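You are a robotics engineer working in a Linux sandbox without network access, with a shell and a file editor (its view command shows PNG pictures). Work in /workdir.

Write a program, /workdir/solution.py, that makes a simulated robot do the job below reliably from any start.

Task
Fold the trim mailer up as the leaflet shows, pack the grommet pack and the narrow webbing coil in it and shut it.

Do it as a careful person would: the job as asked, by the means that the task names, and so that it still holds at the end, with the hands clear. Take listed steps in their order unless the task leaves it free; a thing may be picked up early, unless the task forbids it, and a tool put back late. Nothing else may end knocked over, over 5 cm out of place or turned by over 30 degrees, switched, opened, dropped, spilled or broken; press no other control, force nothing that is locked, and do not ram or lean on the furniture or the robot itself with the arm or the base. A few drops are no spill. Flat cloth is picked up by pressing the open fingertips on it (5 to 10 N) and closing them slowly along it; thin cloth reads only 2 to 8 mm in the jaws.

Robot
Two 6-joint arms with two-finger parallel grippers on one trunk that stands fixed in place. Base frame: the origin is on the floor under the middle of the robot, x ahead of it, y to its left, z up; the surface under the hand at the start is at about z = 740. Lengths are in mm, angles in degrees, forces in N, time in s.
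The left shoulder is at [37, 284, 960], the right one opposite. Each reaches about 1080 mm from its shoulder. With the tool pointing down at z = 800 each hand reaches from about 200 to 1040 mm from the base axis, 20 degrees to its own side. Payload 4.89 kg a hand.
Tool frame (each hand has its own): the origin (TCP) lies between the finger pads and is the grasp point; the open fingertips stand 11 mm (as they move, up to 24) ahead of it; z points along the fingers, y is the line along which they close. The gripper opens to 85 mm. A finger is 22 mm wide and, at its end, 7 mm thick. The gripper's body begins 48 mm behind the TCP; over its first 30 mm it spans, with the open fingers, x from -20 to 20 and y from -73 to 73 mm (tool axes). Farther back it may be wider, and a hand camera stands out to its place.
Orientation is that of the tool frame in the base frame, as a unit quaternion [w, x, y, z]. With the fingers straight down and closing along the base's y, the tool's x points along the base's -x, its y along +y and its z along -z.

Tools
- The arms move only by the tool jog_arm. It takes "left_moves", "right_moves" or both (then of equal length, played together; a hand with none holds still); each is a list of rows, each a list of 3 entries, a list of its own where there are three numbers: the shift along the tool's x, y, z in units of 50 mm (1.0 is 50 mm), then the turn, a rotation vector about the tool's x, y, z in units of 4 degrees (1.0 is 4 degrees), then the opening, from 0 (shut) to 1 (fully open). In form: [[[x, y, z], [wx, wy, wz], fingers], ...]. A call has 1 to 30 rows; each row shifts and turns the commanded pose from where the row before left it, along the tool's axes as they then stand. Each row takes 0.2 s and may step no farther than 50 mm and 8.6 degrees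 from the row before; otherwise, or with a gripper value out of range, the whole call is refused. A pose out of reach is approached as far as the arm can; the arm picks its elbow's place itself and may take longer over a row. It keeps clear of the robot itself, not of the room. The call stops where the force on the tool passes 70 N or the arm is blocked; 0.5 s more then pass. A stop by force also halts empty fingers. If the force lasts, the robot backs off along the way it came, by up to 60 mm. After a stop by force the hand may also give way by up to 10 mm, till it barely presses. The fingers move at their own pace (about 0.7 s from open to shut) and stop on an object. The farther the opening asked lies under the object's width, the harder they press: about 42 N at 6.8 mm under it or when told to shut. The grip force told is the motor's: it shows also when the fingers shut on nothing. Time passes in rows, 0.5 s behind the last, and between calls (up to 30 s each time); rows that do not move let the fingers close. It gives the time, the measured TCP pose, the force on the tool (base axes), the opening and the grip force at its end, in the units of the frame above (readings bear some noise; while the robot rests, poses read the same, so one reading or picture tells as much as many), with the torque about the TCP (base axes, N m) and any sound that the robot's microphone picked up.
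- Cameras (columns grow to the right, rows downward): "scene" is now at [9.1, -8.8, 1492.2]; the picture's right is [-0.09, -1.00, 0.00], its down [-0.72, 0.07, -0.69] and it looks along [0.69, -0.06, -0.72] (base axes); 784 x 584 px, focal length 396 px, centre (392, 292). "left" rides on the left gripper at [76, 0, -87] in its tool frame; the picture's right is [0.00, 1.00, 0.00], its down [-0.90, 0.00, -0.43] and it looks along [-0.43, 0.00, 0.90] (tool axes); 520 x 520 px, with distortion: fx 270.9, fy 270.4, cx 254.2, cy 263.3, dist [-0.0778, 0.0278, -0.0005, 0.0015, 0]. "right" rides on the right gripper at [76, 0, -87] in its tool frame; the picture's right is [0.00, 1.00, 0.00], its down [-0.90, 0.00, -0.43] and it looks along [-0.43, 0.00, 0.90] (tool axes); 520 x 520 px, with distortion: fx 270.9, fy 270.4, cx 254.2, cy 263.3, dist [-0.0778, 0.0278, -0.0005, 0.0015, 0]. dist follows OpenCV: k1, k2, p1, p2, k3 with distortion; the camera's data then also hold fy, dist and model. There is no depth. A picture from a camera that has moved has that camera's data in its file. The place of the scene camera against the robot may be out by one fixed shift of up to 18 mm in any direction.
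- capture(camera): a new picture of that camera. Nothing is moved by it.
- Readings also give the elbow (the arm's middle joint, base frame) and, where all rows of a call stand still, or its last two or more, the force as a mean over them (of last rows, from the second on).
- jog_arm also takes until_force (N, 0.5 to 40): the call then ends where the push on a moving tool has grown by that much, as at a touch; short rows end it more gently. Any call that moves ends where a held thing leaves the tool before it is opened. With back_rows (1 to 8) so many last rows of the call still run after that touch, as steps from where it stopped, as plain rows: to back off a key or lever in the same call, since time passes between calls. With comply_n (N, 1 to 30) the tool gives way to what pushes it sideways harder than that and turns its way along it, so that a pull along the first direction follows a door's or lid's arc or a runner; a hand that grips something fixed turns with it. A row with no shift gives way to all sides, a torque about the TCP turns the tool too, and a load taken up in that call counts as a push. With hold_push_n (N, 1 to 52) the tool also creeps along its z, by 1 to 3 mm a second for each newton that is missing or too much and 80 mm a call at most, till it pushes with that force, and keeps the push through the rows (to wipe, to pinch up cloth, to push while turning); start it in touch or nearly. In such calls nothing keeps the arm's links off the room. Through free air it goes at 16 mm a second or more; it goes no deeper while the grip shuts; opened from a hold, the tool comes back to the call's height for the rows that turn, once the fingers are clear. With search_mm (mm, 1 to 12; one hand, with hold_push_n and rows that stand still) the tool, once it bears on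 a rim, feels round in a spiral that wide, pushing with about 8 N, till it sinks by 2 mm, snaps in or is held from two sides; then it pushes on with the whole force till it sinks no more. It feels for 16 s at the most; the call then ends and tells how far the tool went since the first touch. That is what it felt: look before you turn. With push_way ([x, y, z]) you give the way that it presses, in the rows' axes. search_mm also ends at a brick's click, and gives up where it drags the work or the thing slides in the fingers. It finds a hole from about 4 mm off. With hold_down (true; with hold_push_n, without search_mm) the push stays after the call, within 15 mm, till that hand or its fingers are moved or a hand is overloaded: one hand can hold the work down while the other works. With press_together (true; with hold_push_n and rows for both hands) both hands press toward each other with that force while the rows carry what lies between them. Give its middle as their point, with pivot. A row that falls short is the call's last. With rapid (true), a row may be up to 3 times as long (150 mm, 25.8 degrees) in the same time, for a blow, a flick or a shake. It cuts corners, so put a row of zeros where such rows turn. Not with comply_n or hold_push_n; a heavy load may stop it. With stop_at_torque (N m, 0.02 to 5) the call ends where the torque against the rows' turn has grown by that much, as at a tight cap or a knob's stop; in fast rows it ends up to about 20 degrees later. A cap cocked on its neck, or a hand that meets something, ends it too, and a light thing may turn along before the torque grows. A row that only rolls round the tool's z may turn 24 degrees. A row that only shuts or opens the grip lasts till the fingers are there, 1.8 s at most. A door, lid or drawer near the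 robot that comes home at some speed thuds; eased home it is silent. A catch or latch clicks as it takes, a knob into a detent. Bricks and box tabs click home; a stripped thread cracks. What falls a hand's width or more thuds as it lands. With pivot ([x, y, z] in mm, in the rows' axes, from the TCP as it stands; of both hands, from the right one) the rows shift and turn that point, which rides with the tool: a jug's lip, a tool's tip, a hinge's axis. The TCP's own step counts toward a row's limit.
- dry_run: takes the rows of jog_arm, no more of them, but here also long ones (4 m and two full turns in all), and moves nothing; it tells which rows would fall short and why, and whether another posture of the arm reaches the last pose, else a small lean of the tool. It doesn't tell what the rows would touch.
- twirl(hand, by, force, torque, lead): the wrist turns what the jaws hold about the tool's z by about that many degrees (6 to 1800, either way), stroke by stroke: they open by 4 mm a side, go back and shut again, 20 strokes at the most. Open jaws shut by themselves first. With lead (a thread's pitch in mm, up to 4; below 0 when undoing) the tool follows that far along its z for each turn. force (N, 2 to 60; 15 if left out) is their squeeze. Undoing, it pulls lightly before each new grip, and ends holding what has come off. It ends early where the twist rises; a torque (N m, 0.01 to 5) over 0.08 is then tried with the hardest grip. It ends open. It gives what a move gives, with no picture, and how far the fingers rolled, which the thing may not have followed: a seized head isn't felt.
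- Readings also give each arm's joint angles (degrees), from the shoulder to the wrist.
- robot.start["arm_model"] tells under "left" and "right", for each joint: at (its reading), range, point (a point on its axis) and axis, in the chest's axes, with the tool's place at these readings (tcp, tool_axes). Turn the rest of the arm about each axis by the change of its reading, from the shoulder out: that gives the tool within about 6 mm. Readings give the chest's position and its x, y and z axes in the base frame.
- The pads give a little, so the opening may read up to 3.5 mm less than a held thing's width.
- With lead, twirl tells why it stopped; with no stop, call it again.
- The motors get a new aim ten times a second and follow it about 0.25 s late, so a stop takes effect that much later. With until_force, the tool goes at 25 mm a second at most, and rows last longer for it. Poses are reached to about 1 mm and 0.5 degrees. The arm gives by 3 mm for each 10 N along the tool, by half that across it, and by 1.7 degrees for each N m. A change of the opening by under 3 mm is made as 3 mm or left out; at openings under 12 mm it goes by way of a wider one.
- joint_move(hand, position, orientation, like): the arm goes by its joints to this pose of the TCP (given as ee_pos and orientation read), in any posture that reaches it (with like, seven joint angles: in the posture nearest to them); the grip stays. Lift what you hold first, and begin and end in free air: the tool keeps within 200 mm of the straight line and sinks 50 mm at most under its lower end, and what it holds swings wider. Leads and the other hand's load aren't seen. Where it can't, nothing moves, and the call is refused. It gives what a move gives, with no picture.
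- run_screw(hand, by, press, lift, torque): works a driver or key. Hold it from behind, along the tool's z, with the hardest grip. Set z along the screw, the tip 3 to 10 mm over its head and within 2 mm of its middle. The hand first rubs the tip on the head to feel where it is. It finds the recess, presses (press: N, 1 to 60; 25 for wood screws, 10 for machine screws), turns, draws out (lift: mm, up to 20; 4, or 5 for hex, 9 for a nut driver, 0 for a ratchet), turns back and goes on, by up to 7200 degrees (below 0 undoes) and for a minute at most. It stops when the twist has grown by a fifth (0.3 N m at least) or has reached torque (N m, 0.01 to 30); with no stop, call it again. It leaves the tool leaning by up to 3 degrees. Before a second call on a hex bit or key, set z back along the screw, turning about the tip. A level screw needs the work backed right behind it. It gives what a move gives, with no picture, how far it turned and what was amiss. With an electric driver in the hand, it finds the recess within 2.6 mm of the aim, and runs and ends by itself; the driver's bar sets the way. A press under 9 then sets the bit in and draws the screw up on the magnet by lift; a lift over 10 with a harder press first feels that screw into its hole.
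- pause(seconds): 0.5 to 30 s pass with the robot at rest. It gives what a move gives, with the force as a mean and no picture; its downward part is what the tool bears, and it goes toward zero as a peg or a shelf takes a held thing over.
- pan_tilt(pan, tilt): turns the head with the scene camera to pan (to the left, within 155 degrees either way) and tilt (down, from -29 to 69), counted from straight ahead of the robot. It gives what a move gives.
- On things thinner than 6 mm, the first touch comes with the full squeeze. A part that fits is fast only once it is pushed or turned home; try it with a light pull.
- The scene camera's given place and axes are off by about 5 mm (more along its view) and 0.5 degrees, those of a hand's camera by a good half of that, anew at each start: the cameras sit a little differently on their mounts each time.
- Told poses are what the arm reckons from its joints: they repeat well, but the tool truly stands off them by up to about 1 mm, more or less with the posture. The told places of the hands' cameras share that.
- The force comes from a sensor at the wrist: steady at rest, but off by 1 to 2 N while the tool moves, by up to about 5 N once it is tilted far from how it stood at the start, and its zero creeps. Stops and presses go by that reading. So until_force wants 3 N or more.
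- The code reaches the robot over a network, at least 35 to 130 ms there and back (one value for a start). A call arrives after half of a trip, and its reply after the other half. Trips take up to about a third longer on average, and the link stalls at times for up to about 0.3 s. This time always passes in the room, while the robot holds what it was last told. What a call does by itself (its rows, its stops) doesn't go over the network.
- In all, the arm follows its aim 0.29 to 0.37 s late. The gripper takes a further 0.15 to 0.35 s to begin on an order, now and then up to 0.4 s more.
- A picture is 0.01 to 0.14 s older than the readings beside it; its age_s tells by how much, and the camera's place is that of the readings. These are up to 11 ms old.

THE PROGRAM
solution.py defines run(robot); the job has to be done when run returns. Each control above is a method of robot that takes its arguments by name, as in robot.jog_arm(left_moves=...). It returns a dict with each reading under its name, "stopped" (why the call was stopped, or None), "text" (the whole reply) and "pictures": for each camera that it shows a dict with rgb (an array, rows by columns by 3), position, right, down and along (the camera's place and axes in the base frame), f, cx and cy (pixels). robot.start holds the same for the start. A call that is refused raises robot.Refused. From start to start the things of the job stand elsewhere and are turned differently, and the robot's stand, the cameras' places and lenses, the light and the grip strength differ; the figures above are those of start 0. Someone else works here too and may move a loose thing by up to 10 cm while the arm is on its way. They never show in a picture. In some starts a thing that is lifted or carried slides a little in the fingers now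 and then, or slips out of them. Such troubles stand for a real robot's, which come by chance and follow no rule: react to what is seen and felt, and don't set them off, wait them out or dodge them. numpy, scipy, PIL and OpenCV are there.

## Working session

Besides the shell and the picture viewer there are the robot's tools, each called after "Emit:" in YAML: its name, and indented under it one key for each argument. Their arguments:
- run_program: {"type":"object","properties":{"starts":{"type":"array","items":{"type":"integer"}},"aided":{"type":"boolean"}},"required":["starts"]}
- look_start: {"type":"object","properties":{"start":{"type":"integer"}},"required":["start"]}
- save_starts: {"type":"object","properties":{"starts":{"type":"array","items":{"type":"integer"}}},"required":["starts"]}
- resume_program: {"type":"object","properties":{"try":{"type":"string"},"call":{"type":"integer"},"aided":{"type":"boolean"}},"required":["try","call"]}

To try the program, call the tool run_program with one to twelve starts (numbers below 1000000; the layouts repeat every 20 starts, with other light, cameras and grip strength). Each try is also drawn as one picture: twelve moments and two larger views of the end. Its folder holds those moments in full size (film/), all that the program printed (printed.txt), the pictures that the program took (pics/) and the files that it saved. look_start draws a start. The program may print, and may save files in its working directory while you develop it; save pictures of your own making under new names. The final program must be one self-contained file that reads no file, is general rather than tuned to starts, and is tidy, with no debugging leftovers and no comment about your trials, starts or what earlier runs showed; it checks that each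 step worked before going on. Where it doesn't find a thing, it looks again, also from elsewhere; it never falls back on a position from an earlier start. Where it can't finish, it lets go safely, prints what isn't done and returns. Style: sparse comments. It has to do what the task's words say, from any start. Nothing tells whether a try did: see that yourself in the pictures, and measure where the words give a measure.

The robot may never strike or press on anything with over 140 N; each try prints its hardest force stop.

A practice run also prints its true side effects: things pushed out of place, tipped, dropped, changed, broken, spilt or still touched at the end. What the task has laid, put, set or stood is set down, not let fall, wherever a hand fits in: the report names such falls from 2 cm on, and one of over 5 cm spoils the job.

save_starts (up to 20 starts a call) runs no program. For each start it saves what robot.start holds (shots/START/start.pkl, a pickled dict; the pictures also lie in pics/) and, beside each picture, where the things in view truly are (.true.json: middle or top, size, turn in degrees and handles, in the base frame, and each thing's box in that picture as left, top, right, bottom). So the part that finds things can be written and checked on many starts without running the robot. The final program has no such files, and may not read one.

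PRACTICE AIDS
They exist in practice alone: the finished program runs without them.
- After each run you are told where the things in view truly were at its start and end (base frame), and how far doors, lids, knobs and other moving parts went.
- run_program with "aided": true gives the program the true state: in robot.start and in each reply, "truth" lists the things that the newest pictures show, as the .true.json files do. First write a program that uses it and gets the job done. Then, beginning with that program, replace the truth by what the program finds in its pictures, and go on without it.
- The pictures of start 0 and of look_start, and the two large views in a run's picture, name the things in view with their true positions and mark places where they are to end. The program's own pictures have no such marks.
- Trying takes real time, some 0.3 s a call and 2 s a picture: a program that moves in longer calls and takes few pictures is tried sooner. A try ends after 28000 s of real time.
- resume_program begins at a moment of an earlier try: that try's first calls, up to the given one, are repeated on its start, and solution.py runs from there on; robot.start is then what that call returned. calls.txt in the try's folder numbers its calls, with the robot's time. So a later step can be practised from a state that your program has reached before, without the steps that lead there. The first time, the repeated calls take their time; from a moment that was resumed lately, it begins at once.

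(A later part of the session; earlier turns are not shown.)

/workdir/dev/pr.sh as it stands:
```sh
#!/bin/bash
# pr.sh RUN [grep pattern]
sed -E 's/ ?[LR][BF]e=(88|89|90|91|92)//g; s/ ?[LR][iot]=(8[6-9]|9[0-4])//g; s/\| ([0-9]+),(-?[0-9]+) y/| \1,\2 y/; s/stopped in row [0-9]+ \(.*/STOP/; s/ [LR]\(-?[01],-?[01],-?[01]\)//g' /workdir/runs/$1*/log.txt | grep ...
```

```bash
cd /workdir; ls runs | tail -12; dev/pr.sh 056_start203 | tail -60; echo; dev/pr.sh 056_start209 | grep -n -B12 -A8 Trying
```

```text
052_start200
053_start200
054_start200
055_start200
056_start200
056_start201
056_start202
056_start203
056_start204
056_start207
056_start208
056_start209
342.3 fit [600.    7.1] -90.8 {'lid': 6} 53 [6.5, 12.3] | Li=66 Lo=48 Lt=49 Rlidwg=4 | 595,3 y-89 |   
342.3 fit [595.5   4.3] -88.8 {'lid': 1} 91 [12.0, 14.1] | Li=66 Lo=48 Lt=49 Rlidwg=4 | 595,3 y-89 |   
342.3 fit [595.5   4.3] -88.8 {'lid': 1} 91 [12.0, 14.1] | Li=66 Lo=48 Lt=49 Rlidwg=4 | 595,3 y-89 |   
342.3 fit [599.8   6.6] -90.0 {'lid': 10} 56 [18.8, 16.6] | Li=66 Lo=48 Lt=49 Rlidwg=4 | 595,3 y-89 |   
342.3 fit [599.8   6.6] -90.0 {'lid': 10} 56 [18.8, 16.6] | Li=66 Lo=48 Lt=49 Rlidwg=4 | 595,3 y-89 |   
342.3 fit [595.4   4.3] -88.8 {'lid': 1} 90 [12.0, 14.1] | Li=66 Lo=48 Lt=49 Rlidwg=4 | 595,3 y-89 |   
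342.3 fit [595.4   4.3] -88.8 {'lid': 1} 90 [12.0, 14.1] | Li=66 Lo=48 Lt=49 Rlidwg=4 | 595,3 y-89 |   
342.3 fit [599.6   6.5] -89.8 {'lid': 9} 56 [18.0, 15.4] | Li=66 Lo=48 Lt=49 Rlidwg=4 | 595,3 y-89 |   
342.3 fit [599.6   6.5] -89.8 {'lid': 9} 56 [18.0, 15.4] | Li=66 Lo=48 Lt=49 Rlidwg=4 | 595,3 y-89 |   
342.3 DONE roll the right wall | Li=66 Lo=48 Lt=49 Rlidwg=4 g851,-490,748 n878,192,748 | 595,3 y-89 |   
360.4 fit [648.2   5.8] -88.7 {'lid': 1} 281 [16.4, 12.4] | Li=66 Lo=48 Lt=49 Rlidwg=4 | 648,5 y-89 |   
360.4 fit [648.2   5.8] -88.7 {'lid': 1} 281 [16.4, 12.4] | Li=66 Lo=48 Lt=49 Rlidwg=4 | 648,5 y-89 |   
360.4 fit [648.2   5.8] -88.7 {'lid': 1} 284 [16.4, 12.5] | Li=66 Lo=48 Lt=49 Rlidwg=4 | 648,5 y-89 |   
360.4 fit [648.2   5.8] -88.7 {'lid': 1} 284 [16.4, 12.5] | Li=66 Lo=48 Lt=49 Rlidwg=4 | 648,5 y-89 |   
360.4 fit [648.2   5.7] -88.7 {'lid': 1} 276 [16.3, 12.3] | Li=66 Lo=48 Lt=49 Rlidwg=4 | 648,5 y-89 |   
360.4 fit [648.2   5.7] -88.7 {'lid': 1} 276 [16.3, 12.3] | Li=66 Lo=48 Lt=49 Rlidwg=4 | 648,5 y-89 |   
360.4 fit [648.2   5.8] -88.8 {'lid': 1} 280 [16.3, 12.3] | Li=66 Lo=48 Lt=49 Rlidwg=4 | 648,5 y-89 |   
360.4 fit [648.2   5.8] -88.8 {'lid': 1} 280 [16.3, 12.3] | Li=66 Lo=48 Lt=49 Rlidwg=4 | 648,5 y-89 |   
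360.4 fit [648.2   5.7] -88.8 {'lid': 1} 277 [16.3, 12.4] | Li=66 Lo=48 Lt=49 Rlidwg=4 | 648,5 y-89 |   
360.4 fit [648.2   5.7] -88.8 {'lid': 1} 277 [16.3, 12.4] | Li=66 Lo=48 Lt=49 Rlidwg=4 | 648,5 y-89 |   
360.4 fit [648.2   5.8] -88.8 {'lid': 1} 282 [16.3, 12.4] | Li=66 Lo=48 Lt=49 Rlidwg=4 | 648,5 y-89 |   
360.4 fit [648.2   5.8] -88.8 {'lid': 1} 282 [16.3, 12.4] | Li=66 Lo=48 Lt=49 Rlidwg=4 | 648,5 y-89 |   
360.4 DONE set the box back | Li=66 Lo=48 Lt=49 Rlidwg=4 g851,-490,748 n878,192,748 | 648,5 y-89 |   
368.7 over grommet pack [ 848. -492.  740.] (array([ 851. , -488. ,  739.7]), 74) | B=88 F=88 Li=66 Lo=48 Lt=49 g851,-490,748 n878,192,748 | 648,5 y-89 | [490.2 158.4 112.8]  
372.9 down False | B=88 F=88 Li=66 Lo=48 Lt=49 Rlidwg=4 g851,-490,748 n878,192,748 | 648,5 y-89 | [496.7 189.3  16.5]  
376.5 carried 52.0 | B=88 F=88 Li=66 Lo=48 Lt=49 Rlidwg=4 g852,-488,772 n878,192,748 | 648,5 y-89 | [497.6 191.7  31.3]  
381.2 carried 52.0 | B=88 F=88 Li=66 Lo=48 Rlidwg=4 g656,-30,782 n878,192,748 | 648,5 y-89 | [35.6  5.5 41. ]  
384.0 set 52.0 | B=88 F=88 Li=66 Lo=48 Lt=49 Rlidwg=4 g656,-30,757 n878,192,748 | 648,5 y-89 | [35.9  5.5 16. ]  STOP
390.3 fit [648.2   5.7] -88.8 {'lid': 1} 277 [16.6, 10.7] | Li=66 Lo=48 Lt=49 Rlidwg=4 | 648,5 y-89 |   
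390.3 fit [648.2   5.7] -88.8 {'lid': 1} 277 [16.6, 10.7] | Li=66 Lo=48 Lt=49 Rlidwg=4 | 648,5 y-89 |   
390.3 fit [648.2   5.7] -88.8 {'lid': 1} 279 [16.6, 10.7] | Li=66 Lo=48 Lt=49 Rlidwg=4 | 648,5 y-89 |   
390.3 fit [648.2   5.7] -88.8 {'lid': 1} 279 [16.6, 10.7] | Li=66 Lo=48 Lt=49 Rlidwg=4 | 648,5 y-89 |   
390.3 fit [648.2   5.8] -88.8 {'lid': 1} 280 [16.5, 10.8] | Li=66 Lo=48 Lt=49 Rlidwg=4 | 648,5 y-89 |   
390.3 fit [648.2   5.8] -88.8 {'lid': 1} 280 [16.5, 10.8] | Li=66 Lo=48 Lt=49 Rlidwg=4 | 648,5 y-89 |   
390.3 fit [648.2   5.8] -88.8 {'lid': 1} 282 [16.5, 10.8] | Li=66 Lo=48 Lt=49 Rlidwg=4 | 648,5 y-89 |   
390.3 fit [648.2   5.8] -88.8 {'lid': 1} 282 [16.5, 10.8] | Li=66 Lo=48 Lt=49 Rlidwg=4 | 648,5 y-89 |   
390.3 fit [648.2   5.8] -88.8 {'lid': 1} 280 [16.4, 10.7] | Li=66 Lo=48 Lt=49 Rlidwg=4 | 648,5 y-89 |   
390.3 fit [648.2   5.8] -88.8 {'lid': 1} 280 [16.4, 10.7] | Li=66 Lo=48 Lt=49 Rlidwg=4 | 648,5 y-89 |   
390.3 fit [648.2   5.7] -88.8 {'lid': 1} 280 [16.4, 10.7] | Li=66 Lo=48 Lt=49 Rlidwg=4 | 648,5 y-89 |   
390.3 fit [648.2   5.7] -88.8 {'lid': 1} 280 [16.4, 10.7] | Li=66 Lo=48 Lt=49 Rlidwg=4 | 648,5 y-89 |   
390.3 packed [ 31. -11.] | Li=66 Lo=48 Lt=49 Rlidwg=4 | 648,5 y-89 |   
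390.3 DONE pack the grommet pack | Li=66 Lo=48 Lt=49 Rlidwg=4 g656,-30,751 n878,192,748 | 648,5 y-89 |   
397.6 over webbing coil [884.  192.  739.7] (array([878. , 192. , 739.7]), 0) | Li=66 Lo=48 Lt=49 Rlidwg=4 g656,-30,751 n878,192,748 | 648,5 y-89 | [-192.2  207.5  111.1]  
401.7 down False | B=88 Li=66 Lo=48 Rlidwg=4 g656,-30,751 n878,192,748 | 648,5 y-89 | [-183.1  230.8   16.1]  
405.1 carried 55.7 | B=88 Li=66 Lo=48 Rlidwg=4 g656,-30,751 n878,192,773 | 648,5 y-89 | [-182.2  233.2   32.6]  
409.7 carried 55.7 | B=88 F=88 Li=66 Lo=48 g656,-30,751 n651,43,783 | 648,5 y-89 | [-38.1   3.8  42.9]  
412.5 set 55.7 | B=88 F=88 LFe=87 Li=70 Lo=45 Rlidwg=4 g656,-30,751 n651,43,757 | 648,5 y-89 | [-38.4   3.6  16.8]  STOP
418.8 fit [648.3   5.9] -88.8 {'lid': 1} 273 [27.3, 9.5] | F=88 LFe=87 Li=66 Lo=42 Rlidwg=4 | 648,5 y-89 |   
418.8 fit [648.3   5.9] -88.8 {'lid': 1} 273 [27.3, 9.5] | F=88 LFe=87 Li=66 Lo=42 Rlidwg=4 | 648,5 y-89 |   
418.8 fit [648.3   5.9] -88.8 {'lid': 1} 273 [27.3, 10.2] | F=88 LFe=87 Li=66 Lo=42 Rlidwg=4 | 648,5 y-89 |   
418.8 fit [648.3   5.9] -88.8 {'lid': 1} 273 [27.3, 10.2] | F=88 LFe=87 Li=66 Lo=42 Rlidwg=4 | 648,5 y-89 |   
418.8 fit [648.3   5.9] -88.8 {'lid': 1} 269 [27.0, 9.5] | F=88 LFe=87 Li=66 Lo=42 Rlidwg=4 | 648,5 y-89 |   
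418.8 fit [648.3   5.9] -88.8 {'lid': 1} 269 [27.0, 9.5] | F=88 LFe=87 Li=66 Lo=42 Rlidwg=4 | 648,5 y-89 |   
418.8 fit [648.3   5.9] -88.8 {'lid': 1} 269 [27.0, 10.2] | F=88 LFe=87 Li=66 Lo=42 Rlidwg=4 | 648,5 y-89 |   
418.8 fit [648.3   5.9] -88.8 {'lid': 1} 269 [27.0, 10.2] | F=88 LFe=87 Li=66 Lo=42 Rlidwg=4 | 648,5 y-89 |   
418.8 fit [648.3   5.9] -88.8 {'lid': 1} 270 [27.2, 10.1] | F=88 LFe=87 Li=66 Lo=42 Rlidwg=4 | 648,5 y-89 |   
418.8 fit [648.3   5.9] -88.8 {'lid': 1} 270 [27.2, 10.1] | F=88 LFe=87 Li=66 Lo=42 Rlidwg=4 | 648,5 y-89 |   
418.8 fit [648.3   5.9] -88.8 {'lid': 1} 270 [27.2, 10.1] | F=88 LFe=87 Li=66 Lo=42 Rlidwg=4 | 648,5 y-89 |   
418.8 fit [648.3   5.9] -88.8 {'lid': 1} 270 [27.2, 10.1] | F=88 LFe=87 Li=66 Lo=42 Rlidwg=4 | 648,5 y-89 |   
Stopped: the mailer was not seen in a shape that it could have. Not done: pack the webbing coil, fold the left wing, fold the right wing, shut the lid.

48-288.0 DONE square the walls | B=83 F=83 Rlidwg=4 g970,-309,748 n902,260,748 | 591,3 y-90 | R(2,-2,32)   
49-294.6 side 92 | B=83 F=83 Rlidwg=4 | 591,3 y-90 | L(-2,0,-1) R(1,-2,32) [-104.   -46.    41.9]  
50-304.9 roll 100 | B=83 F=83 Li=18 Lt=80 | 591,3 y-90 | L(0,1,3) R(1,-2,32) [-71.6  -4.9  40.5]  
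51-309.0 roll 150 | B=84 F=84 Li=59 | 591,3 y-90 | L(2,1,2) R(1,-2,32) [-79.9  -4.4  27.3]  
52-resumed after STOP
53-314.1 flat 9.2 44.0 | B=83 F=84 Li=114 Lt=66 | 591,2 y-90 | L(6,3,0) R(2,-2,32) [-88.   -4.9  24.5]  
54-315.1 slide 9.2 0 | B=83 F=84 Li=114 Lt=66 | 591,2 y-90 | L(6,-2,10) R(1,-2,32) [-88.1  -4.9  24.5]  
55-316.2 slide 9.2 0 | B=83 F=84 Li=114 Lt=66 | 591,2 y-90 | L(5,-3,16) R(2,-1,31) [-88.1  -4.8  24.5]  
56-317.3 slide 9.2 0 | B=83 F=84 Li=114 Lt=66 | 591,2 y-90 | L(4,-5,28) R(1,-0,30) [-88.1  -4.8  24.5]  
57-318.3 slide 9.2 0 | B=83 F=84 Li=113 Lt=67 | 591,2 y-90 | L(2,-10,40) R(1,0,29) [-88.2  -4.7  24.4]  
58-319.4 slide 9.2 0 | B=83 F=84 Li=112 Lt=68 | 591,2 y-90 | L(1,-11,46) R(1,-1,32) [-88.2  -4.6  24.3]  
59-320.5 slide 9.6 2 | B=84 F=84 Li=98 Lt=82 | 591,2 y-90 | L(1,-13,52) R(1,-1,32) [-88.3  -4.5  22.7] ['heard: click, click'] 
60:Trying to roll the left wall: the left hand did not get where it was sent.
61-330.1 fit [590.7   3.2] -89.6 {'lid': 6} 138 [0.0, 0.7] | Li=95 Lt=84 Rlidwg=4 | 591,2 y-90 |   
62-330.1 DONE roll the left wall | Li=95 Lt=84 Rlidwg=4 g970,-309,748 n902,260,748 | 591,2 y-90 |   
63-332.6 hover 1.1 | B=88 F=88 Li=95 Lt=84 Rlidwg=4 | 591,2 y-90 |   
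64-339.1 held [ 0.9 -0.8 -0.6] | B=88 F=88 Li=95 Lt=84 | 591,2 y-90 | L(-5,-6,33) [-4.  11.2  7.1]  
65-345.0 side 92 | B=88 F=88 Li=95 Lt=84 | 592,2 y-89 | L(-3,-3,32) R(7,0,-2) [104.6 -46.5  41.1]  
66-356.2 roll 100 | B=88 F=88 Li=95 Lt=84 Ri=11 | 592,2 y-89 | L(-2,-2,32) R(4,1,4) [73.3 -3.5 40.4]  
67-359.5 roll 150 | B=88 F=88 Li=95 Lt=84 Ri=49 Rt=99 | 592,2 y-89 | L(-2,-2,32) R(3,0,-0) [82.  -3.3 25.9]  
68-363.8 rock 1 9.6 | B=88 F=88 Li=95 Lt=84 Ri=110 Rt=70 | 592,2 y-89 | L(-4,-2,32) R(17,-3,8) [91.1 -3.  25.5]  
```

```bash
cd /workdir; for s in 203 209 200 202; do echo == $s; dev/pr.sh 056_start$s 'roll 150|rock|flat|slide|top|seated|Trying|resumed|margin|FAIL|DONE roll'; done; grep -n "" runs/056_start209/calls.txt | sed -n 1,3p; grep -E " 3(19|2[0-9])\.[0-9]" runs/056_start209/calls.txt | cut -c1-250
```

```text
== 203
259.1 roll 150 | B=84 F=84 Li=62 | 591,1 y-89 | L(1,-0,2) R(1,-2,32) [-81.   -4.6  27.4]  
263.6 flat 9.2 43.8 | B=84 F=84 Li=114 Lt=66 | 591,1 y-89 | L(6,3,2) R(2,-2,32) [-88.7  -4.8  25.1]  
264.7 slide 9.2 0 | B=84 F=84 Li=114 Lt=66 | 591,1 y-89 | L(3,1,10) R(2,-2,31) [-88.7  -4.7  25.1]  
265.9 slide 9.2 0 | B=84 F=84 Li=114 Lt=66 | 591,1 y-89 | L(2,-2,18) R(2,-1,31) [-88.7  -4.7  25. ]  
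267.1 slide 9.2 0 | B=84 F=84 Li=113 Lt=66 | 591,1 y-89 | L(-1,-8,32) R(2,-1,31) [-88.7  -4.6  25. ]  
268.3 slide 9.2 0 | B=84 F=84 Li=113 Lt=67 | 591,1 y-89 | L(-0,-6,35) R(2,-1,30) [-88.8  -4.5  24.9]  
269.4 slide 9.2 0 | B=84 F=84 Li=112 Lt=68 | 591,1 y-89 | L(-3,-10,48) R(2,-1,31) [-88.7  -4.4  24.8]  
Trying to roll the left wall: the left hand did not get where it was sent.
278.8 DONE roll the left wall | LBe=87 LFe=87 Li=65 Lo=51 Lt=50 Rlidwg=4 g851,-490,748 n878,192,748 | 591,1 y-89 |   
311.2 roll 150 | B=84 F=84 Li=74 Lo=50 RBe=93 RFe=93 Ri=60 Rlidwg=4 | 595,3 y-89 | L(-5,-3,32) R(4,-0,1) [83.1 -4.  26. ]  
316.3 rock 1 9.7 | B=84 F=85 Li=73 Lo=50 Ri=111 Rlidwg=4 Rt=69 | 595,3 y-89 | L(-7,-2,32) R(20,-2,8) [93.5 -3.3 25. ]  
317.3 flat 9.7 34.6 | B=84 F=85 Li=73 Lo=50 Ri=111 Rlidwg=4 Rt=69 | 595,3 y-89 | L(-7,-2,32) R(11,-1,7) [93.5 -3.4 25. ]  
318.5 slide 9.2 0 | B=84 F=85 Li=73 Lo=50 Ri=111 Rlidwg=4 Rt=69 | 595,3 y-89 | L(-7,-2,32) R(10,-3,16) [93.5 -3.4 24.9]  
319.6 slide 9.2 0 | B=84 F=85 Li=73 Lo=50 Ri=111 Rlidwg=4 Rt=69 | 595,3 y-89 | L(-7,-1,31) R(11,-5,25) [93.4 -3.3 24.9]  
320.8 slide 9.7 0 | B=84 F=85 Li=73 Lo=50 Ri=110 Rlidwg=4 Rt=70 | 595,3 y-89 | L(-7,-1,31) R(11,-6,32) [93.4 -3.2 24.9]  
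322.0 slide 9.7 0 | B=84 F=85 Li=73 Lo=50 Ri=109 Rlidwg=4 Rt=71 | 595,3 y-89 | L(-7,0,30) R(13,-9,42) [93.3 -3.1 24.7]  
323.1 slide 9.7 2 | B=84 F=85 Li=73 Lo=50 Ri=100 Rlidwg=4 Rt=81 | 595,3 y-89 | L(-7,0,30) R(13,-11,48) [93.  -3.1 23.1] ['heard: click, click'] 
330.5 top | B=88 F=88 Li=72 Lo=49 Ri=99 Rlidwg=4 Rt=80 | 595,3 y-89 | L(-7,-1,32) R(0,0,2) [88. -4. 62.]  STOP
335.0 seated 2 | B=88 F=88 Li=72 Lo=49 Rlidwg=4 Rt=95 | 595,3 y-89 | L(-6,0,31) R(-0,-1,29) [87.6 -4.1 58.5]  
342.3 DONE roll the right wall | Li=66 Lo=48 Lt=49 Rlidwg=4 g851,-490,748 n878,192,748 | 595,3 y-89 |   
Stopped: the mailer was not seen in a shape that it could have. Not done: pack the webbing coil, fold the left wing, fold the right wing, shut the lid.
== 209
309.0 roll 150 | B=84 F=84 Li=59 | 591,3 y-90 | L(2,1,2) R(1,-2,32) [-79.9  -4.4  27.3]  
resumed after STOP
314.1 flat 9.2 44.0 | B=83 F=84 Li=114 Lt=66 | 591,2 y-90 | L(6,3,0) R(2,-2,32) [-88.   -4.9  24.5]  
315.1 slide 9.2 0 | B=83 F=84 Li=114 Lt=66 | 591,2 y-90 | L(6,-2,10) R(1,-2,32) [-88.1  -4.9  24.5]  
316.2 slide 9.2 0 | B=83 F=84 Li=114 Lt=66 | 591,2 y-90 | L(5,-3,16) R(2,-1,31) [-88.1  -4.8  24.5]  
317.3 slide 9.2 0 | B=83 F=84 Li=114 Lt=66 | 591,2 y-90 | L(4,-5,28) R(1,-0,30) [-88.1  -4.8  24.5]  
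318.3 slide 9.2 0 | B=83 F=84 Li=113 Lt=67 | 591,2 y-90 | L(2,-10,40) R(1,0,29) [-88.2  -4.7  24.4]  
319.4 slide 9.2 0 | B=83 F=84 Li=112 Lt=68 | 591,2 y-90 | L(1,-11,46) R(1,-1,32) [-88.2  -4.6  24.3]  
320.5 slide 9.6 2 | B=84 F=84 Li=98 Lt=82 | 591,2 y-90 | L(1,-13,52) R(1,-1,32) [-88.3  -4.5  22.7] ['heard: click, click'] 
Trying to roll the left wall: the left hand did not get where it was sent.
330.1 DONE roll the left wall | Li=95 Lt=84 Rlidwg=4 g970,-309,748 n902,260,748 | 591,2 y-90 |   
359.5 roll 150 | B=88 F=88 Li=95 Lt=84 Ri=49 Rt=99 | 592,2 y-89 | L(-2,-2,32) R(3,0,-0) [82.  -3.3 25.9]  
363.8 rock 1 9.6 | B=88 F=88 Li=95 Lt=84 Ri=110 Rt=70 | 592,2 y-89 | L(-4,-2,32) R(17,-3,8) [91.1 -3.  25.5]  
365.3 flat 9.2 31.6 | B=88 F=88 Li=95 Lt=84 Ri=110 Rt=71 | 592,2 y-89 | L(-3,-2,32) R(3,0,4) [91.4 -3.  25.4]  
366.3 slide 9.2 2 | B=88 F=88 Li=95 Lt=84 Ri=110 Rt=71 | 592,2 y-89 | L(-3,-1,31) R(4,-3,15) [91.4 -3.  25.4]  
367.4 slide 9.2 2 | B=88 F=88 Li=95 Lt=84 Ri=110 Rt=71 | 593,2 y-89 | L(-3,-1,31) R(5,-4,22) [91.3 -3.  25.4]  
368.5 slide 9.2 2 | B=88 F=88 Li=95 Lt=84 Ri=108 Rt=72 | 593,2 y-89 | L(-3,-1,31) R(6,-7,32) [91.3 -2.9 25.3]  
369.5 slide 9.6 4 | B=88 F=88 Li=95 Lt=84 Ri=99 Rt=81 | 593,2 y-89 | L(-3,0,30) R(7,-9,38) [91.  -2.7 23.7] ['heard: click, click'] 
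370.8 slide 9.6 4 | B=89 F=89 Li=95 Lt=84 Ri=98 Rt=83 | 593,2 y-89 | L(-3,-0,30) R(8,-9,41) [91.  -2.  20.9]  
377.7 top | B=89 F=89 Li=96 Lt=84 Ri=96 Rlidwg=4 Rt=83 | 593,2 y-89 | L(-3,-1,31) [88.2 -4.7 61.6]  STOP
381.8 seated 4 | B=89 F=89 Li=96 Lt=84 Rlidwg=4 | 593,2 y-89 | L(-2,-0,31) R(-1,-1,29) [87.3 -4.9 60. ]  
389.2 DONE roll the right wall | Li=96 Lt=84 Rlidwg=4 g970,-309,748 n902,260,748 | 592,2 y-89 |   
margin -1 19
== 200
287.9 roll 150 | B=84 F=84 Li=60 RBe=87 | 591,0 y-88 | L(0,-2,3) R(2,-2,32) [-81.1  -4.2  27.5]  
resumed after STOP
292.8 flat 9.4 36.9 | B=84 F=84 Li=113 Lt=67 RBe=87 | 592,0 y-88 | L(2,0,1) R(2,-2,32) [-89.3  -4.7  24.7]  
293.8 slide 9.4 0 | B=84 F=84 Li=113 Lt=67 RBe=87 | 592,0 y-88 | L(-1,-3,13) R(2,-1,31) [-89.3  -4.7  24.7]  
294.9 slide 9.4 0 | B=84 F=84 Li=113 Lt=67 RBe=87 | 592,0 y-88 | L(-2,-3,18) R(2,-1,32) [-89.2  -4.6  24.7]  
295.9 slide 9.4 0 | B=84 F=84 Li=112 Lt=68 RBe=87 | 592,0 y-88 | L(-3,-7,30) R(2,-1,31) [-89.2  -4.5  24.6]  
297.0 slide 9.4 0 | B=84 F=84 Li=107 Lt=74 RBe=87 | 592,0 y-88 | L(-4,-8,38) R(3,0,30) [-89.3  -4.6  23.6]  
298.0 slide 9.4 2 | B=86 F=86 Li=99 Lt=82 RBe=87 | 592,0 y-88 | L(-4,-9,41) R(2,0,30) [-89.3  -4.1  21.3] ['heard: click, click'] 
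299.1 slide 9.4 2 | B=87 F=87 Li=96 Lt=84 RBe=87 | 592,0 y-88 | L(-3,-8,41) R(2,1,30) [-89.3  -3.3  17.1]  
306.1 top | B=88 F=88 Li=96 Lt=83 RBe=87 | 592,0 y-88 | L(1,0,2) R(2,-0,31) [-87.7  -4.8  62. ]  STOP
310.0 seated 2 | B=88 F=88 RBe=87 | 592,0 y-89 | L(0,0,28) R(2,0,31) [-86.5  -5.2  60.5]  
316.9 DONE roll the left wall | RBe=87 Rlidwg=6 g743,-369,748 n742,369,748 | 592,0 y-89 |   
345.8 roll 150 | B=88 F=88 Ri=48 Rt=99 | 593,-1 y-88 | L(-2,-3,32) [80.8 -4.1 28.3]  
350.7 rock 1 15.7 | B=88 F=88 Ri=96 Rt=74 | 593,0 y-88 | L(-3,-3,32) R(8,-3,5) [86.9 -4.5 26.5]  
352.1 rock 4 10.8 | B=88 F=88 Ri=108 Rt=70 | 593,0 y-88 | L(-2,-2,32) R(3,-1,6) [89.3 -4.4 26.4]  
353.1 flat 9.4 30.1 | B=88 F=88 Ri=109 Rt=72 | 593,0 y-88 | L(-2,-3,32) R(4,-1,3) [90.2 -4.4 26.1]  
354.1 slide 9.4 2 | B=88 F=88 Ri=108 Rt=72 | 593,0 y-88 | L(-2,-2,31) R(6,-4,15) [90.1 -4.4 26.1]  
355.1 slide 9.4 2 | B=88 F=88 Ri=108 Rt=72 | 593,0 y-88 | L(-2,-2,31) R(4,-6,22) [90.2 -4.3 26. ]  
356.2 slide 9.4 4 | B=88 F=89 Ri=100 Rt=80 | 593,0 y-88 | L(-2,-1,30) R(4,-8,31) [90.1 -4.5 24.9] ['heard: click, click'] 
357.2 slide 9.4 4 | B=89 F=89 Ri=99 Rt=81 | 593,0 y-88 | L(-2,-1,30) R(5,-5,33) [90.  -3.7 22.7]  
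358.3 slide 9.4 4 | B=89 F=89 Ri=98 Rt=82 | 594,0 y-88 | L(-2,-1,30) R(5,-6,33) [89.9 -2.9 19. ]  
364.2 top | B=89 F=89 Ri=97 Rlidwg=6 Rt=82 | 594,0 y-88 | L(-2,-2,32) [88.  -5.4 62.2]  STOP
368.0 seated 4 | B=89 F=89 Rlidwg=6 Rt=95 | 594,0 y-88 | L(-2,-1,31) R(0,-2,29) [87.  -5.1 60.2]  
375.2 DONE roll the right wall | Rlidwg=6 g743,-369,748 n742,369,748 | 594,0 y-88 |   
margin -1 17
== 202
291.1 roll 150 | B=84 F=84 Li=62 | 590,2 y-90 | R(1,-1,32) [-81.5  -4.1  27.1]  
295.3 flat 9.4 29.0 | B=84 F=84 Li=113 Lt=67 | 590,1 y-90 | L(5,2,-1) R(2,-1,31) [-88.6  -4.   24.7]  
296.4 slide 9.4 0 | B=84 F=84 Li=113 Lt=67 | 590,1 y-90 | L(6,1,8) R(2,-1,31) [-88.6  -4.   24.7]  
297.6 slide 9.4 0 | B=84 F=84 Li=113 Lt=67 | 590,1 y-90 | L(3,-4,18) R(1,-1,30) [-88.6  -3.9  24.7]  
298.7 slide 9.4 0 | B=84 F=84 Li=112 Lt=68 | 590,1 y-90 | L(3,-5,26) R(2,-1,32) [-88.7  -3.9  24.5]  
299.8 slide 9.7 2 | B=84 F=84 Li=100 Lt=81 | 590,2 y-90 | L(-1,-7,34) R(1,-1,32) [-88.6  -3.6  23.1] ['heard: click, click'] 
300.9 slide 9.7 2 | B=87 F=88 Li=96 Lt=84 | 590,2 y-90 | L(1,-6,35) R(1,-0,32) [-88.8  -3.   19.7]  
307.1 top | B=88 F=88 Li=96 Lt=83 | 590,2 y-90 | R(1,-2,33) [-88.   -4.6  61.9]  STOP
310.2 seated 2 | B=88 F=88 | 591,2 y-90 | L(-0,-2,29) R(1,-0,32) [-86.7  -4.9  60.3]  
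317.7 DONE roll the left wall | Rlidwg=4 g782,-412,748 n740,371,748 | 590,2 y-90 |   
349.9 roll 150 | B=88 F=88 Ri=47 Rt=99 | 591,1 y-90 | L(-2,-3,33) R(-0,3,0) [80.7 -3.9 28.5]  
353.5 rock 1 18.0 | B=88 F=88 Ri=82 Rt=84 | 591,1 y-90 | L(-2,-2,32) R(6,2,4) [86.7 -3.9 26.4]  
355.1 rock 4 14.8 | B=88 F=88 Ri=96 Rt=75 | 591,1 y-90 | L(-2,-2,32) R(3,2,2) [88.2 -4.1 26.6]  
356.8 rock 7 12.2 | B=88 F=88 Ri=105 Rt=70 | 591,1 y-90 | L(-2,-3,33) R(-5,5,1) [89.  -3.9 26.9]  
357.8 rock 10 13.7 | B=88 F=88 Ri=105 Rt=68 | 591,1 y-90 | L(-1,-3,32) R(-12,-0,4) [88.8 -4.2 27.1]  
359.6 flat 9.4 26.0 | B=88 F=88 Ri=109 Rt=71 | 591,1 y-90 | L(-0,-2,32) R(5,-0,4) [90.8 -4.2 26.6]  
360.7 slide 9.4 2 | B=88 F=88 Ri=109 Rt=71 | 591,1 y-90 | L(-1,-2,32) R(5,-2,12) [90.9 -4.2 26.5]  
361.8 slide 9.4 2 | B=88 F=88 Ri=109 Rt=71 | 591,1 y-90 | L(-1,-1,32) R(6,-5,23) [90.8 -4.1 26.5]  
362.9 slide 9.7 4 | B=88 F=89 Ri=100 Rt=81 | 591,1 y-90 | L(-1,-1,31) R(6,-4,30) [90.7 -4.  25.3] ['heard: click, click'] 
364.1 slide 9.7 4 | B=89 F=89 Ri=99 Rt=81 | 591,1 y-90 | L(-1,-1,31) R(7,-4,35) [90.8 -3.6 23.1]  
365.2 slide 9.7 4 | B=89 F=89 Ri=98 Rt=82 | 591,1 y-90 | L(-1,-1,31) R(8,-4,34) [90.8 -2.8 19.5]  
372.0 top | B=89 F=89 Ri=97 Rlidwg=4 Rt=82 | 591,1 y-90 | L(-0,-2,32) [88.2 -5.3 62.1]  STOP
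376.1 seated 4 | B=89 F=89 Rlidwg=4 | 591,1 y-90 | L(-0,-1,31) R(1,-1,30) [86.7 -4.8 59.8]  
383.3 DONE roll the right wall | Rlidwg=4 g782,-412,748 n740,371,748 | 591,1 y-90 |   
margin -1 20
1:1 1.9 s jog_arm
2:2 3.0 s pan_tilt
3:3 3.0 s capture
196 319.4 s jog_arm
197 320.5 s jog_arm
198 322.6 s jog_arm
199 323.6 s jog_arm
200 325.5 s jog_arm
201 327.4 s jog_arm
```

```bash
cd /workdir; dev/pr.sh 056_start203 | grep -A8 "^Trying" | cut -c1-150; grep -h " flat " runs/05[0-6]*/log.txt | awk '{print $3,$4}' | sort -k2 -n | awk '{printf "%s/%s ", $1, $2}'; echo; ls runs/056_start203 | head -50 | tr '\n' ' '; grep -E " 2(5[89]|6[0-9])\.[0-9]" runs/056_start203/calls.txt | tr '\n' ';'
```

```text
Trying to roll the left wall: the left hand did not get where it was sent.
278.8 fit [594.1   6.8] -89.7 {'lid': 7} 60 [4.6, 5.2] | LBe=87 LFe=87 Li=65 Lo=51 Lt=50 Rlidwg=4 | 591,1 y-89 |   
278.8 DONE roll the left wall | LBe=87 LFe=87 Li=65 Lo=51 Lt=50 Rlidwg=4 g851,-490,748 n878,192,748 | 591,1 y-89 |   
282.0 hover 5.1 | B=82 F=83 LBe=87 LFe=87 Li=65 Lo=51 Lt=50 Rlidwg=4 | 591,1 y-89 |   
289.0 held [-2.2 -0.8  3.2] | B=83 F=83 Li=72 Lo=52 Lt=46 | 593,3 y-89 | L(-4,-5,33) [-2.3 12.7  7.2]  
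295.2 side 92 | B=83 F=84 Li=73 Lo=51 RBe=106 RFe=107 | 594,2 y-89 | L(-4,-3,33) R(10,-0,-3) [106.7 -45.6  40.8]  
307.2 roll 100 | B=84 F=84 Li=74 Lo=51 RBe=98 RFe=99 Ri=11 Rlidwg=4 Rt=83 | 594,2 y-89 | L(-1,-2,32) R(5,1,6) [75.2 -3.6 41.7]  
311.2 roll 150 | B=84 F=84 Li=74 Lo=50 RBe=93 RFe=93 Ri=60 Rlidwg=4 | 595,3 y-89 | L(-5,-3,32) R(4,-0,1) [83.1 -4.  26. ]  
316.3 rock 1 9.7 | B=84 F=85 Li=73 Lo=50 Ri=111 Rlidwg=4 Rt=69 | 595,3 y-89 | L(-7,-2,32) R(20,-2,8) [93.5 -3.3 25. ]  
14.1/13.2 9.6/14.0 9.1/16.4 9.1/20.1 9.1/22.0 12.7/22.1 9.4/22.3 9.3/23.2 9.3/24.4 9.1/26.0 9.4/26.0 9.4/29.0 9.4/30.1 9.2/31.6 9.7/34.6 9.4/36.9 9.2/43.8 9.2/44.0 
calls.txt film film.png loc037.pkl loc070.pkl loc096.pkl loc134.pkl loc148.pkl loc162.pkl loc176.pkl loc201.pkl loc215.pkl loc236.pkl loc278.pkl loc342.pkl loc360.pkl loc390.pkl loc418.pkl log.txt pics printed.txt solution.py 135 259.1 s jog_arm;136 260.9 s jog_arm;137 262.6 s jog_arm;138 263.6 s jog_arm;139 264.7 s jog_arm;140 265.9 s jog_arm;141 267.1 s jog_arm;142 268.3 s jog_arm;143 269.4 s jog_arm;
```

```bash
cd /workdir; cat src/b_sight.py; cat dev/v.py
```

```text
# ---------------------------------------------------------------- pictures

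class View:
    """One picture. mount corrects the camera's told place: a shift and a turn in its own axes."""

    def __init__(self, name, shot, mount):
        self.name, self.mount = name, mount
        self.rgb = np.asarray(shot['rgb'])[..., :3].astype(np.float32)
        self.place = np.array(shot['position'], float)
        self.axes = Rotation.from_matrix(np.column_stack(
            [shot['right'], shot['down'], shot['along']])).as_matrix()
        self.focal = vec(shot['f'], shot.get('fy') or shot['f'])
        self.centre = vec(shot['cx'], shot['cy'])
        self.dist = np.zeros(5) if shot.get('dist') is None else np.array(shot['dist'], float)
        self.warmth = self.rgb[..., 0] - self.rgb[..., 2]
        smooth = cv2.GaussianBlur(self.rgb, (0, 0), .7)
        self.hue, self.sat, val = cv2.split(cv2.cvtColor(smooth / 255, cv2.COLOR_RGB2HSV))
        self.dark = val < .2
        self.bench = (self.hue > 170) & (self.hue < 250) & (self.sat > .05) & ~self.dark
        self.blue = self.bench & (self.warmth < np.percentile(np.r_[self.warmth[self.bench], -1], 30) * .45)
        self.warm = (self.hue > 8) & (self.hue < 80) & (self.sat > .15) & (smooth[..., 0] - smooth[..., 2] > 25)

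    def eye(self):
        return self.place + self.axes @ self.mount[:3]

    def project(self, points):
        axes = self.axes @ Rotation.from_rotvec(np.radians(self.mount[3:])).as_matrix()
        seen = (np.asarray(points, float) - self.eye()) @ axes
        depth = np.maximum(seen[..., 2], 20.)
        x, y = np.clip(seen[..., 0] / depth, -3, 3), np.clip(seen[..., 1] / depth, -3, 3)
        k1, k2, p1, p2, k3 = self.dist
        r = x * x + y * y
        gain = 1 + r * (k1 + r * (k2 + r * k3))
        bent = np.stack([x * gain + 2 * p1 * x * y + p2 * (r + 2 * x * x),
                         y * gain + 2 * p2 * x * y + p1 * (r + 2 * y * y)], -1)
        return self.centre + self.focal * bent

    def inside(self, pixels, margin=0):
        size = vec(*self.warmth.shape[::-1])
        return ((pixels >= margin) & (pixels <= size - 1 - margin)).all(-1)

    def sample(self, image, pixels):
        where = pixels.astype(np.float32).reshape(len(pixels), -1, 2)
        return cv2.remap(image.astype(np.float32), where, None, cv2.INTER_LINEAR).reshape(pixels.shape[:-1])

    def chart(self, image, xs, ys, z):
        """The image laid onto a level plane; rows run along x, columns along y."""
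        grid = np.stack(np.broadcast_arrays(xs[:, None], ys[None, :], z), -1)
        return self.sample(image, self.project(grid))

    def hide(self, hulls):
        """Takes the grippers, whose grey may pass for the bench's blue, out of the colour masks."""
        free = np.ones(self.warmth.shape, np.uint8)
        for points in hulls:
            cv2.fillConvexPoly(free, cv2.convexHull(np.int32(self.project(points))), 0)
        self.bench, self.blue, self.warm = (mask & (free > 0) for mask in (self.bench, self.blue, self.warm))

    def paint(self, solids):
        mask = np.zeros(self.warmth.shape, np.uint8)
        for top, bottom in solids:
            a, b = (np.round(self.project(face) * 8).astype(np.int32) for face in (top, bottom))
            sides = np.stack([a, np.roll(a, 1, 0), np.roll(b, 1, 0), b], 1)
            for face in [a, b, *sides]:
                cv2.fillPoly(mask, [face], 1, shift=3)
        return mask


def densify(outline, step):
    """Points along a closed outline, with the way it runs at each, clear of its corners."""
    points, ways = [], []
    for a, b in zip(np.array(outline, float), np.roll(np.array(outline, float), -1, 0)):
        n = int(np.linalg.norm(b - a) / step)
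        points += [a + (b - a) * (k + .5) / n for k in range(n)]
        ways += [unit(b - a)] * n
    return np.pad(points, ((0, 0), (0, 1))), np.pad(ways, ((0, 0), (0, 1)))


RIMS = {name: densify(panel[3], 5.) for name, panel in PANELS.items()}
RIM_PANEL = [name for name, (points, _) in RIMS.items() for _ in points]


def card_rims(frame, angles):
    """Points on the middle of every card edge, with the edge's way and the panel's normal."""
    points, ways, normals = [], [], []
    for name, (rot, shift) in fold(angles).items():
        points.append(RIMS[name][0] @ rot.T + shift)
        ways.append(RIMS[name][1] @ rot.T)
        normals.append(np.tile(rot[:, 2], (len(points[-1]), 1)))
    return frame.point(np.vstack(points)), np.vstack(ways) @ frame.axes.T, np.vstack(normals) @ frame.axes.T


def card_solids(frame, angles):
    placed = fold(angles)
    return [tuple(frame.point(outline + s * CARD / 2 * placed[name][0][:, 2]) for s in (1, -1))
            for name, outline in outlines(angles).items()]


def find_edges(view, pixels, outward, reach):
    """Along each outward line, where the warm card gives way to the blue bench."""
    steps = np.arange(-reach - 3, reach + 3.01, .5)
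    line = pixels[:, None] + outward[:, None] * steps[None, :, None]
    warmth = view.sample(view.warmth, line)
    bench, card = view.sample(view.bench, line), view.sample(view.warm, line)
    drop = (warmth[:, 4:-8] - warmth[:, 8:-4]) * (bench[:, 12:] > .5) * (card[:, :-12] > .5)
    best = np.argmax(drop * (1 - .3 * np.abs(steps[6:-6]) / reach), 1)
    rows = np.arange(len(pixels))
    window = warmth[rows[:, None], best[:, None] + np.arange(13)]
    high, low = window[:, :2].mean(1), window[:, -2:].mean(1)
    share = np.clip((window - low[:, None]) / np.maximum(high - low, 1)[:, None], 0, 1)
    return steps[best] - .25 + share.sum(1) / 2, (drop[rows, best] > 15) & (high - low > 30)


def match_outline(view, frame, angles, reach):
    """Pairs the model's outline against the bench with the one in the picture."""
    points, ways, normals = card_rims(frame, angles)
    middle = view.project(points)
    along = view.project(points + ways) - middle
    across = along[:, ::-1] * [1, -1] / np.maximum(np.linalg.norm(along, axis=1), 1e-6)[:, None]
    model = view.paint(card_solids(frame, angles))
    thick = ((view.project(points + normals * CARD / 2) - middle) * across).sum(1)
    clear = np.abs(thick)[:, None] + 2.
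    covered = [view.sample(model, middle + s * across * clear) > .5 for s in (1, -1)]
    side = np.where(covered[0], -1, 1)
    face, outward = np.where(thick * side > 0, CARD / 2, -CARD / 2), across * side[:, None]
    pixels = view.project(points + normals * face[:, None])
    keep = np.flatnonzero((covered[0] != covered[1]) & view.inside(pixels, 5)
                          & (view.sample(model, pixels + 4 * outward) < .5))
    if not len(keep):
        return keep, face[keep], outward[keep], pixels[keep]
    offset, found = find_edges(view, pixels[keep], outward[keep], reach)
    keep = keep[found]
    return keep, face[keep], outward[keep], pixels[keep] + outward[keep] * offset[found, None]


def fit_card(views, frame, angles, loose=(), calibrate=(), reaches=(10, 5, 3)):
    """Fits the mailer's place, the loose creases and the named cameras' mounts to the pictures.

    Returns the frame, the angles and, for each panel, how many edge points agree.
    """
    mounts = list({view.name: view.mount for view in views if view.name in calibrate}.values())
    start = np.concatenate([frame.origin[:2], [frame.yaw], [angles.get(n, 0.) for n in loose], *mounts])
    spread = np.concatenate([[30, 30, 10], [20] * len(loose), [3, 3, 6, .4, .4, .4] * len(mounts)])
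    prior = np.where(np.arange(len(start)) < 3 + len(loose), start, 0.)

    def state(x):
        for k, mount in enumerate(mounts):
            mount[:] = x[3 + len(loose) + 6 * k:][:6]
        return Frame([x[0], x[1], frame.origin[2]], x[2]), {**angles, **dict(zip(loose, x[3:]))}

    def misses(x, matches):
        points, _, normals = card_rims(*state(x))
        return np.concatenate([
            ((view.project(points[keep] + normals[keep] * face[:, None]) - found) * outward).sum(1)
            for view, (keep, face, outward, found) in zip(views, matches)])

    x = start
    for reach in reaches:
        matches = [match_outline(view, *state(x), reach) for view in views]
        x = least_squares(lambda y: np.r_[misses(y, matches), (y - prior) / spread], x, loss='soft_l1',
                          f_scale=reach / 6, x_scale=spread, max_nfev=12).x
    good = np.concatenate([match[0] for match in matches])[np.abs(misses(x, matches)) < 1.3]
    return (*state(x), Counter(RIM_PANEL[k] for k in good))


def shadow(points, eye, z):
    """Where points appear on the level plane z, seen from the eye."""
    rays = points - eye
    return (eye + rays * (z - eye[2]) / np.minimum(rays[:, 2:], -15))[:, :2]


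def misfit(view, frame, angles, bench, others=()):
    """The bench area in cm2 that belies the model: bare within its silhouette, or card just outside it."""
    cell, z = 2., frame.origin[2]
    xs, ys = bench.origin[0] + np.arange(10, BENCH_DEPTH, cell), np.arange(-400, 400, cell)
    shape = np.zeros((len(xs), len(ys)), np.uint8)
    for face in (face for solid in card_solids(frame, angles) for face in solid):
        corners = (shadow(face, view.eye(), z) - (xs[0], ys[0])) / cell
        cv2.fillPoly(shape, [np.int32(corners[:, ::-1] * 8)], 1, shift=3)
    core = cv2.erode(shape, np.ones((5, 5))) > 0
    band = cv2.dilate(shape, np.ones((25, 25))) > cv2.dilate(shape, np.ones((5, 5)))
    for other in others:
        band &= np.hypot(xs[:, None] - other.origin[0], ys - other.origin[1]) > 75
    cells = view.chart(view.blue, xs, ys, z)[core].sum() + view.chart(view.warm, xs, ys, z)[band].sum()
    return float(cells) * cell ** 2 / 100


def relief(view, frame, angles, panel):
    """How plainly, from 0 to 1, a flap's free edges show near its expected angle, even against other card."""
    grey = cv2.GaussianBlur(np.log(view.rgb[..., 0] + 10), (0, 0), 1.)
    slope = np.hypot(cv2.Sobel(grey, cv2.CV_32F, 1, 0), cv2.Sobel(grey, cv2.CV_32F, 0, 1))
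    slope = cv2.dilate(np.minimum(slope / .4, 1), np.ones((3, 3)))
    slope[cv2.dilate(view.dark.astype(np.uint8), np.ones((7, 7))) > 0] = 0
    points = RIMS[panel][0]
    points = points[np.abs(points[:, 0] - PANELS[panel][1][0]) > 12]
    places = [fold({**angles, panel: angles[panel] + off})[panel] for off in range(-6, 13, 3)]
    return max(view.sample(slope, view.project(frame.point(points @ rot.T + shift))).mean() for rot, shift in places)


def search_card(view, frame, angles, turns=range(0, 360, 4)):
    """The rough place of the mailer anywhere on the bench, and how well it matches there."""
    cell, half, z, eye = 4., 100, frame.origin[2], view.eye()
    xs, ys = np.arange(100, 1450, cell), np.arange(-850, 850, cell)
    votes = view.chart(view.warm, xs, ys, z) - view.chart(view.bench, xs, ys, z)
    best = (-np.inf,)
    for turn in turns:
        shape = np.zeros((2 * half + 1,) * 2, np.uint8)
        for outline in outlines(angles).values():
            corners = shadow(Frame(frame.origin, frame.yaw + turn).point(outline), eye, z) - frame.origin[:2]
            cv2.fillPoly(shape, [np.round(corners[:, ::-1] / cell + half).astype(np.int32)], 1)
        ring = cv2.dilate(shape, np.ones((13, 13), np.uint8)) - shape
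        pattern = (shape / shape.sum() - ring / ring.sum()).astype(np.float32)
        _, score, _, (col, row) = cv2.minMaxLoc(cv2.matchTemplate(votes, pattern, cv2.TM_CCORR))
        best = max(best, (score / 2, xs[row + half], ys[col + half], frame.yaw + turn))
    return Frame([best[1], best[2], z], best[3]), best[0]


Article = namedtuple('Article', 'name width length height')
ARTICLES = (Article('grommet pack', 52., 80., 17.), Article('webbing coil', 56., 56., 16.))


def footprint(article):
    if article.length > article.width:
        return vec(*mirrored([(article.width / 2, -article.length / 2), (article.width / 2, article.length / 2)]))
    return np.array([heading(angle)[:2] for angle in range(0, 360, 15)]) * article.width / 2


def match_article(view, thing, mailer, article, z, near):
    """Lays the article's silhouette over a thing on the bench; returns its place if that fits."""
    top, eye, window = z + article.height, view.eye(), np.arange(-100., 101.)
    thing, bench, ground = (view.chart(mask, near[0] + window, near[1] + window, top)
                            for mask in (thing, view.bench, view.bench | mailer))
    sink, best = article.height / (eye[2] - z), (-np.inf,)
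    for yaw in range(0, 180 if article.length > article.width else 1, 2):
        outline = footprint(article) @ spin(UP, yaw)[:2, :2].T
        corners = np.vstack([outline, outline + sink * (eye[:2] - near - outline)])
        shape = np.zeros((141, 141), np.float32)
        cv2.fillConvexPoly(shape, cv2.convexHull(np.int32((corners[:, ::-1] + 70) * 8)), 1., shift=3)
        _, score, _, place = cv2.minMaxLoc(cv2.matchTemplate(thing - bench, shape, cv2.TM_CCORR))
        if score > best[0]:
            best = score, yaw, place, shape
    _, yaw, (col, row), shape = best
    inner, outer = cv2.erode(shape, np.ones((5, 5))) > 0, cv2.dilate(shape, np.ones((21, 21))) > 0
    outer &= cv2.dilate(shape, np.ones((7, 7))) == 0
    thing, bench, ground = (chart[row:row + 141, col:col + 141] for chart in (thing, bench, ground))
    if thing[inner].mean() > .5 and bench[inner].mean() < .1 and thing[outer].mean() < .2 and ground[outer].mean() > .6:
        return Frame([near[0] + row - 30, near[1] + col - 30, z], yaw)
    return None


def find_article(view, article, frame, angles):
    """The place of an article lying flat on the bench beside the mailer, with u across its width."""
    mailer = cv2.dilate(view.paint(card_solids(frame, angles)), np.ones((5, 5), np.uint8)) > 0
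    orange = (view.hue < 39) & (view.sat > .4)
    thing, z = view.warm & ~mailer & (orange if article.length == article.width else ~orange), frame.origin[2]
    xs, ys = np.arange(480., 1140., 3), np.arange(-660., 660., 3)
    seen, bench = (view.chart(mask, xs, ys, z + article.height) for mask in (thing, view.bench))
    seen = cv2.blur(seen, (17, 17)) * np.minimum(cv2.blur(bench, (51, 51)), .5)
    for _ in range(4):
        _, share, _, (col, row) = cv2.minMaxLoc(seen)
        if share > .08 and (place := match_article(view, thing, mailer, article, z, vec(xs[row], ys[col]))):
            return place
        cv2.circle(seen, (col, row), 18, 0, -1)
    return None


def find_packed(views, article, frame):
    """Where an article lies in the open box, told from the card by its hue; as u and v."""
    us, vs = np.arange(-84., 85.), np.arange(-54., 55.)
    grid = frame.point(np.stack(np.broadcast_arrays(us[:, None], vs, CARD + article.height), -1))
    seen = np.zeros(grid.shape[:2], np.float32)
    for view in views:
        card = (view.paint(card_solids(frame, {'back': 90, 'front': 90})[:5]) > 0) & view.warm
        hue, sat = np.median(view.hue[card]), np.median(view.sat[card])
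        glare = view.rgb.min(-1) > 1.7 * np.median(view.rgb.min(-1)[card])
        thing = ((view.hue < hue - 7) & (view.sat > sat) if article.length == article.width
                 else (view.hue > hue + 7) & view.warm | glare & ~view.bench)
        seen = np.maximum(seen, view.sample(thing, view.project(grid)))
    _, share, _, (col, row) = cv2.minMaxLoc(cv2.blur(seen, (45, 45), borderType=cv2.BORDER_CONSTANT))
    return vec(us[row], vs[col]) if share > .45 else None


def find_bench_edge(view, blank):
    """The near edge of the bench top, as a frame on it with v pointing inward."""
    xs, ys, z = np.arange(380., 760.), np.arange(-400., 401., 6.), blank.origin[2]
    blue = view.chart(view.blue, xs, ys, z)
    hidden = cv2.dilate(view.paint(card_solids(blank, {})) | view.dark, np.ones((9, 9), np.uint8))
    other = (1 - blue) * view.chart(1 - hidden, xs, ys, z)
    before, after = cv2.blur(other, (1, 21))[:-22], cv2.blur(blue, (1, 21))[22:]
    rows = np.argmax(before + after, 0)
    sure = (before + after).max(0) > 1.8
    x, y = xs[rows[sure] + 11], ys[sure]
    if len(x) < 15:
        return None
    near = np.percentile(x, 30)
    line = least_squares(lambda p: p[0] + p[1] * y - x, [near, 0.], loss='cauchy', f_scale=2.)
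    if (np.abs(line.fun) < 4).sum() < 15:
        return None
    return Frame([line.x[0], 0, z], -90 - np.degrees(np.arctan(line.x[1])))
import json,pickle,time,sys,glob
from PIL import Image
for f in ('a_geom','b_sight'): exec(open('/workdir/src/%s.py'%f).read())
np.set_printoptions(suppress=True,linewidth=170,precision=2)
def load(p,mount=None):
    d=json.load(open(p+'.json')); d['rgb']=np.array(Image.open(p+'.png').convert('RGB'))
    return View(p.split('_')[-1],d,np.zeros(6) if mount is None else mount)
def truth(i):
    return {t['name']:t for t in json.load(open('/workdir/shots/%d/pics/000_scene.true.json'%i))['things']}
def overlay(v,frame,angles,S=2,reach=3):
    im=cv2.resize(v.rgb.astype(np.uint8),None,fx=S,fy=S,interpolation=cv2.INTER_CUBIC)
    for o in outlines(angles).values():
        P=densify(o[:,:2],3)[0] if 0 else np.vstack([np.linspace(a,b,8) for a,b in zip(o,np.roll(o,-1,0))])
        cv2.polylines(im,[np.round(((v.project(frame.point(P))+.5)*S-.5)*8).astype(np.int32)],True,(255,255,255),1,cv2.LINE_AA,3)
    for p in match_outline(v,frame,angles,reach)[3]: cv2.circle(im,tuple(np.round((p+.5)*S-.5).astype(int).tolist()),1,(255,0,0),-1)
    return im
def sheet(ims,n=3,path='/workdir/z.png'):
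    ims=list(ims); h=max(i.shape[0] for i in ims); w=max(i.shape[1] for i in ims)
    ims=[np.pad(i,((0,h-i.shape[0]),(0,w-i.shape[1]),(0,0))) for i in ims]
    while len(ims)%n: ims.append(np.zeros_like(ims[0]))
    Image.fromarray(np.vstack([np.hstack(ims[i:i+n]) for i in range(0,len(ims),n)])).save(path)
def loc(f):
    d=pickle.load(open(glob.glob('/workdir/runs/'+f.replace('/','*/loc')+'.pkl')[0] if not f.startswith('/') else f,'rb'))
    d['vs']=[View(n,dict(rgb=rgb,position=place,right=axes[:,0],down=axes[:,1],along=axes[:,2],f=focal[0],fy=focal[1],cx=centre[0],cy=centre[1],dist=dist),mount) for n,mount,rgb,place,axes,focal,centre,dist in d['views']]
    d['F']=Frame(*d['frame'])
    return d
```

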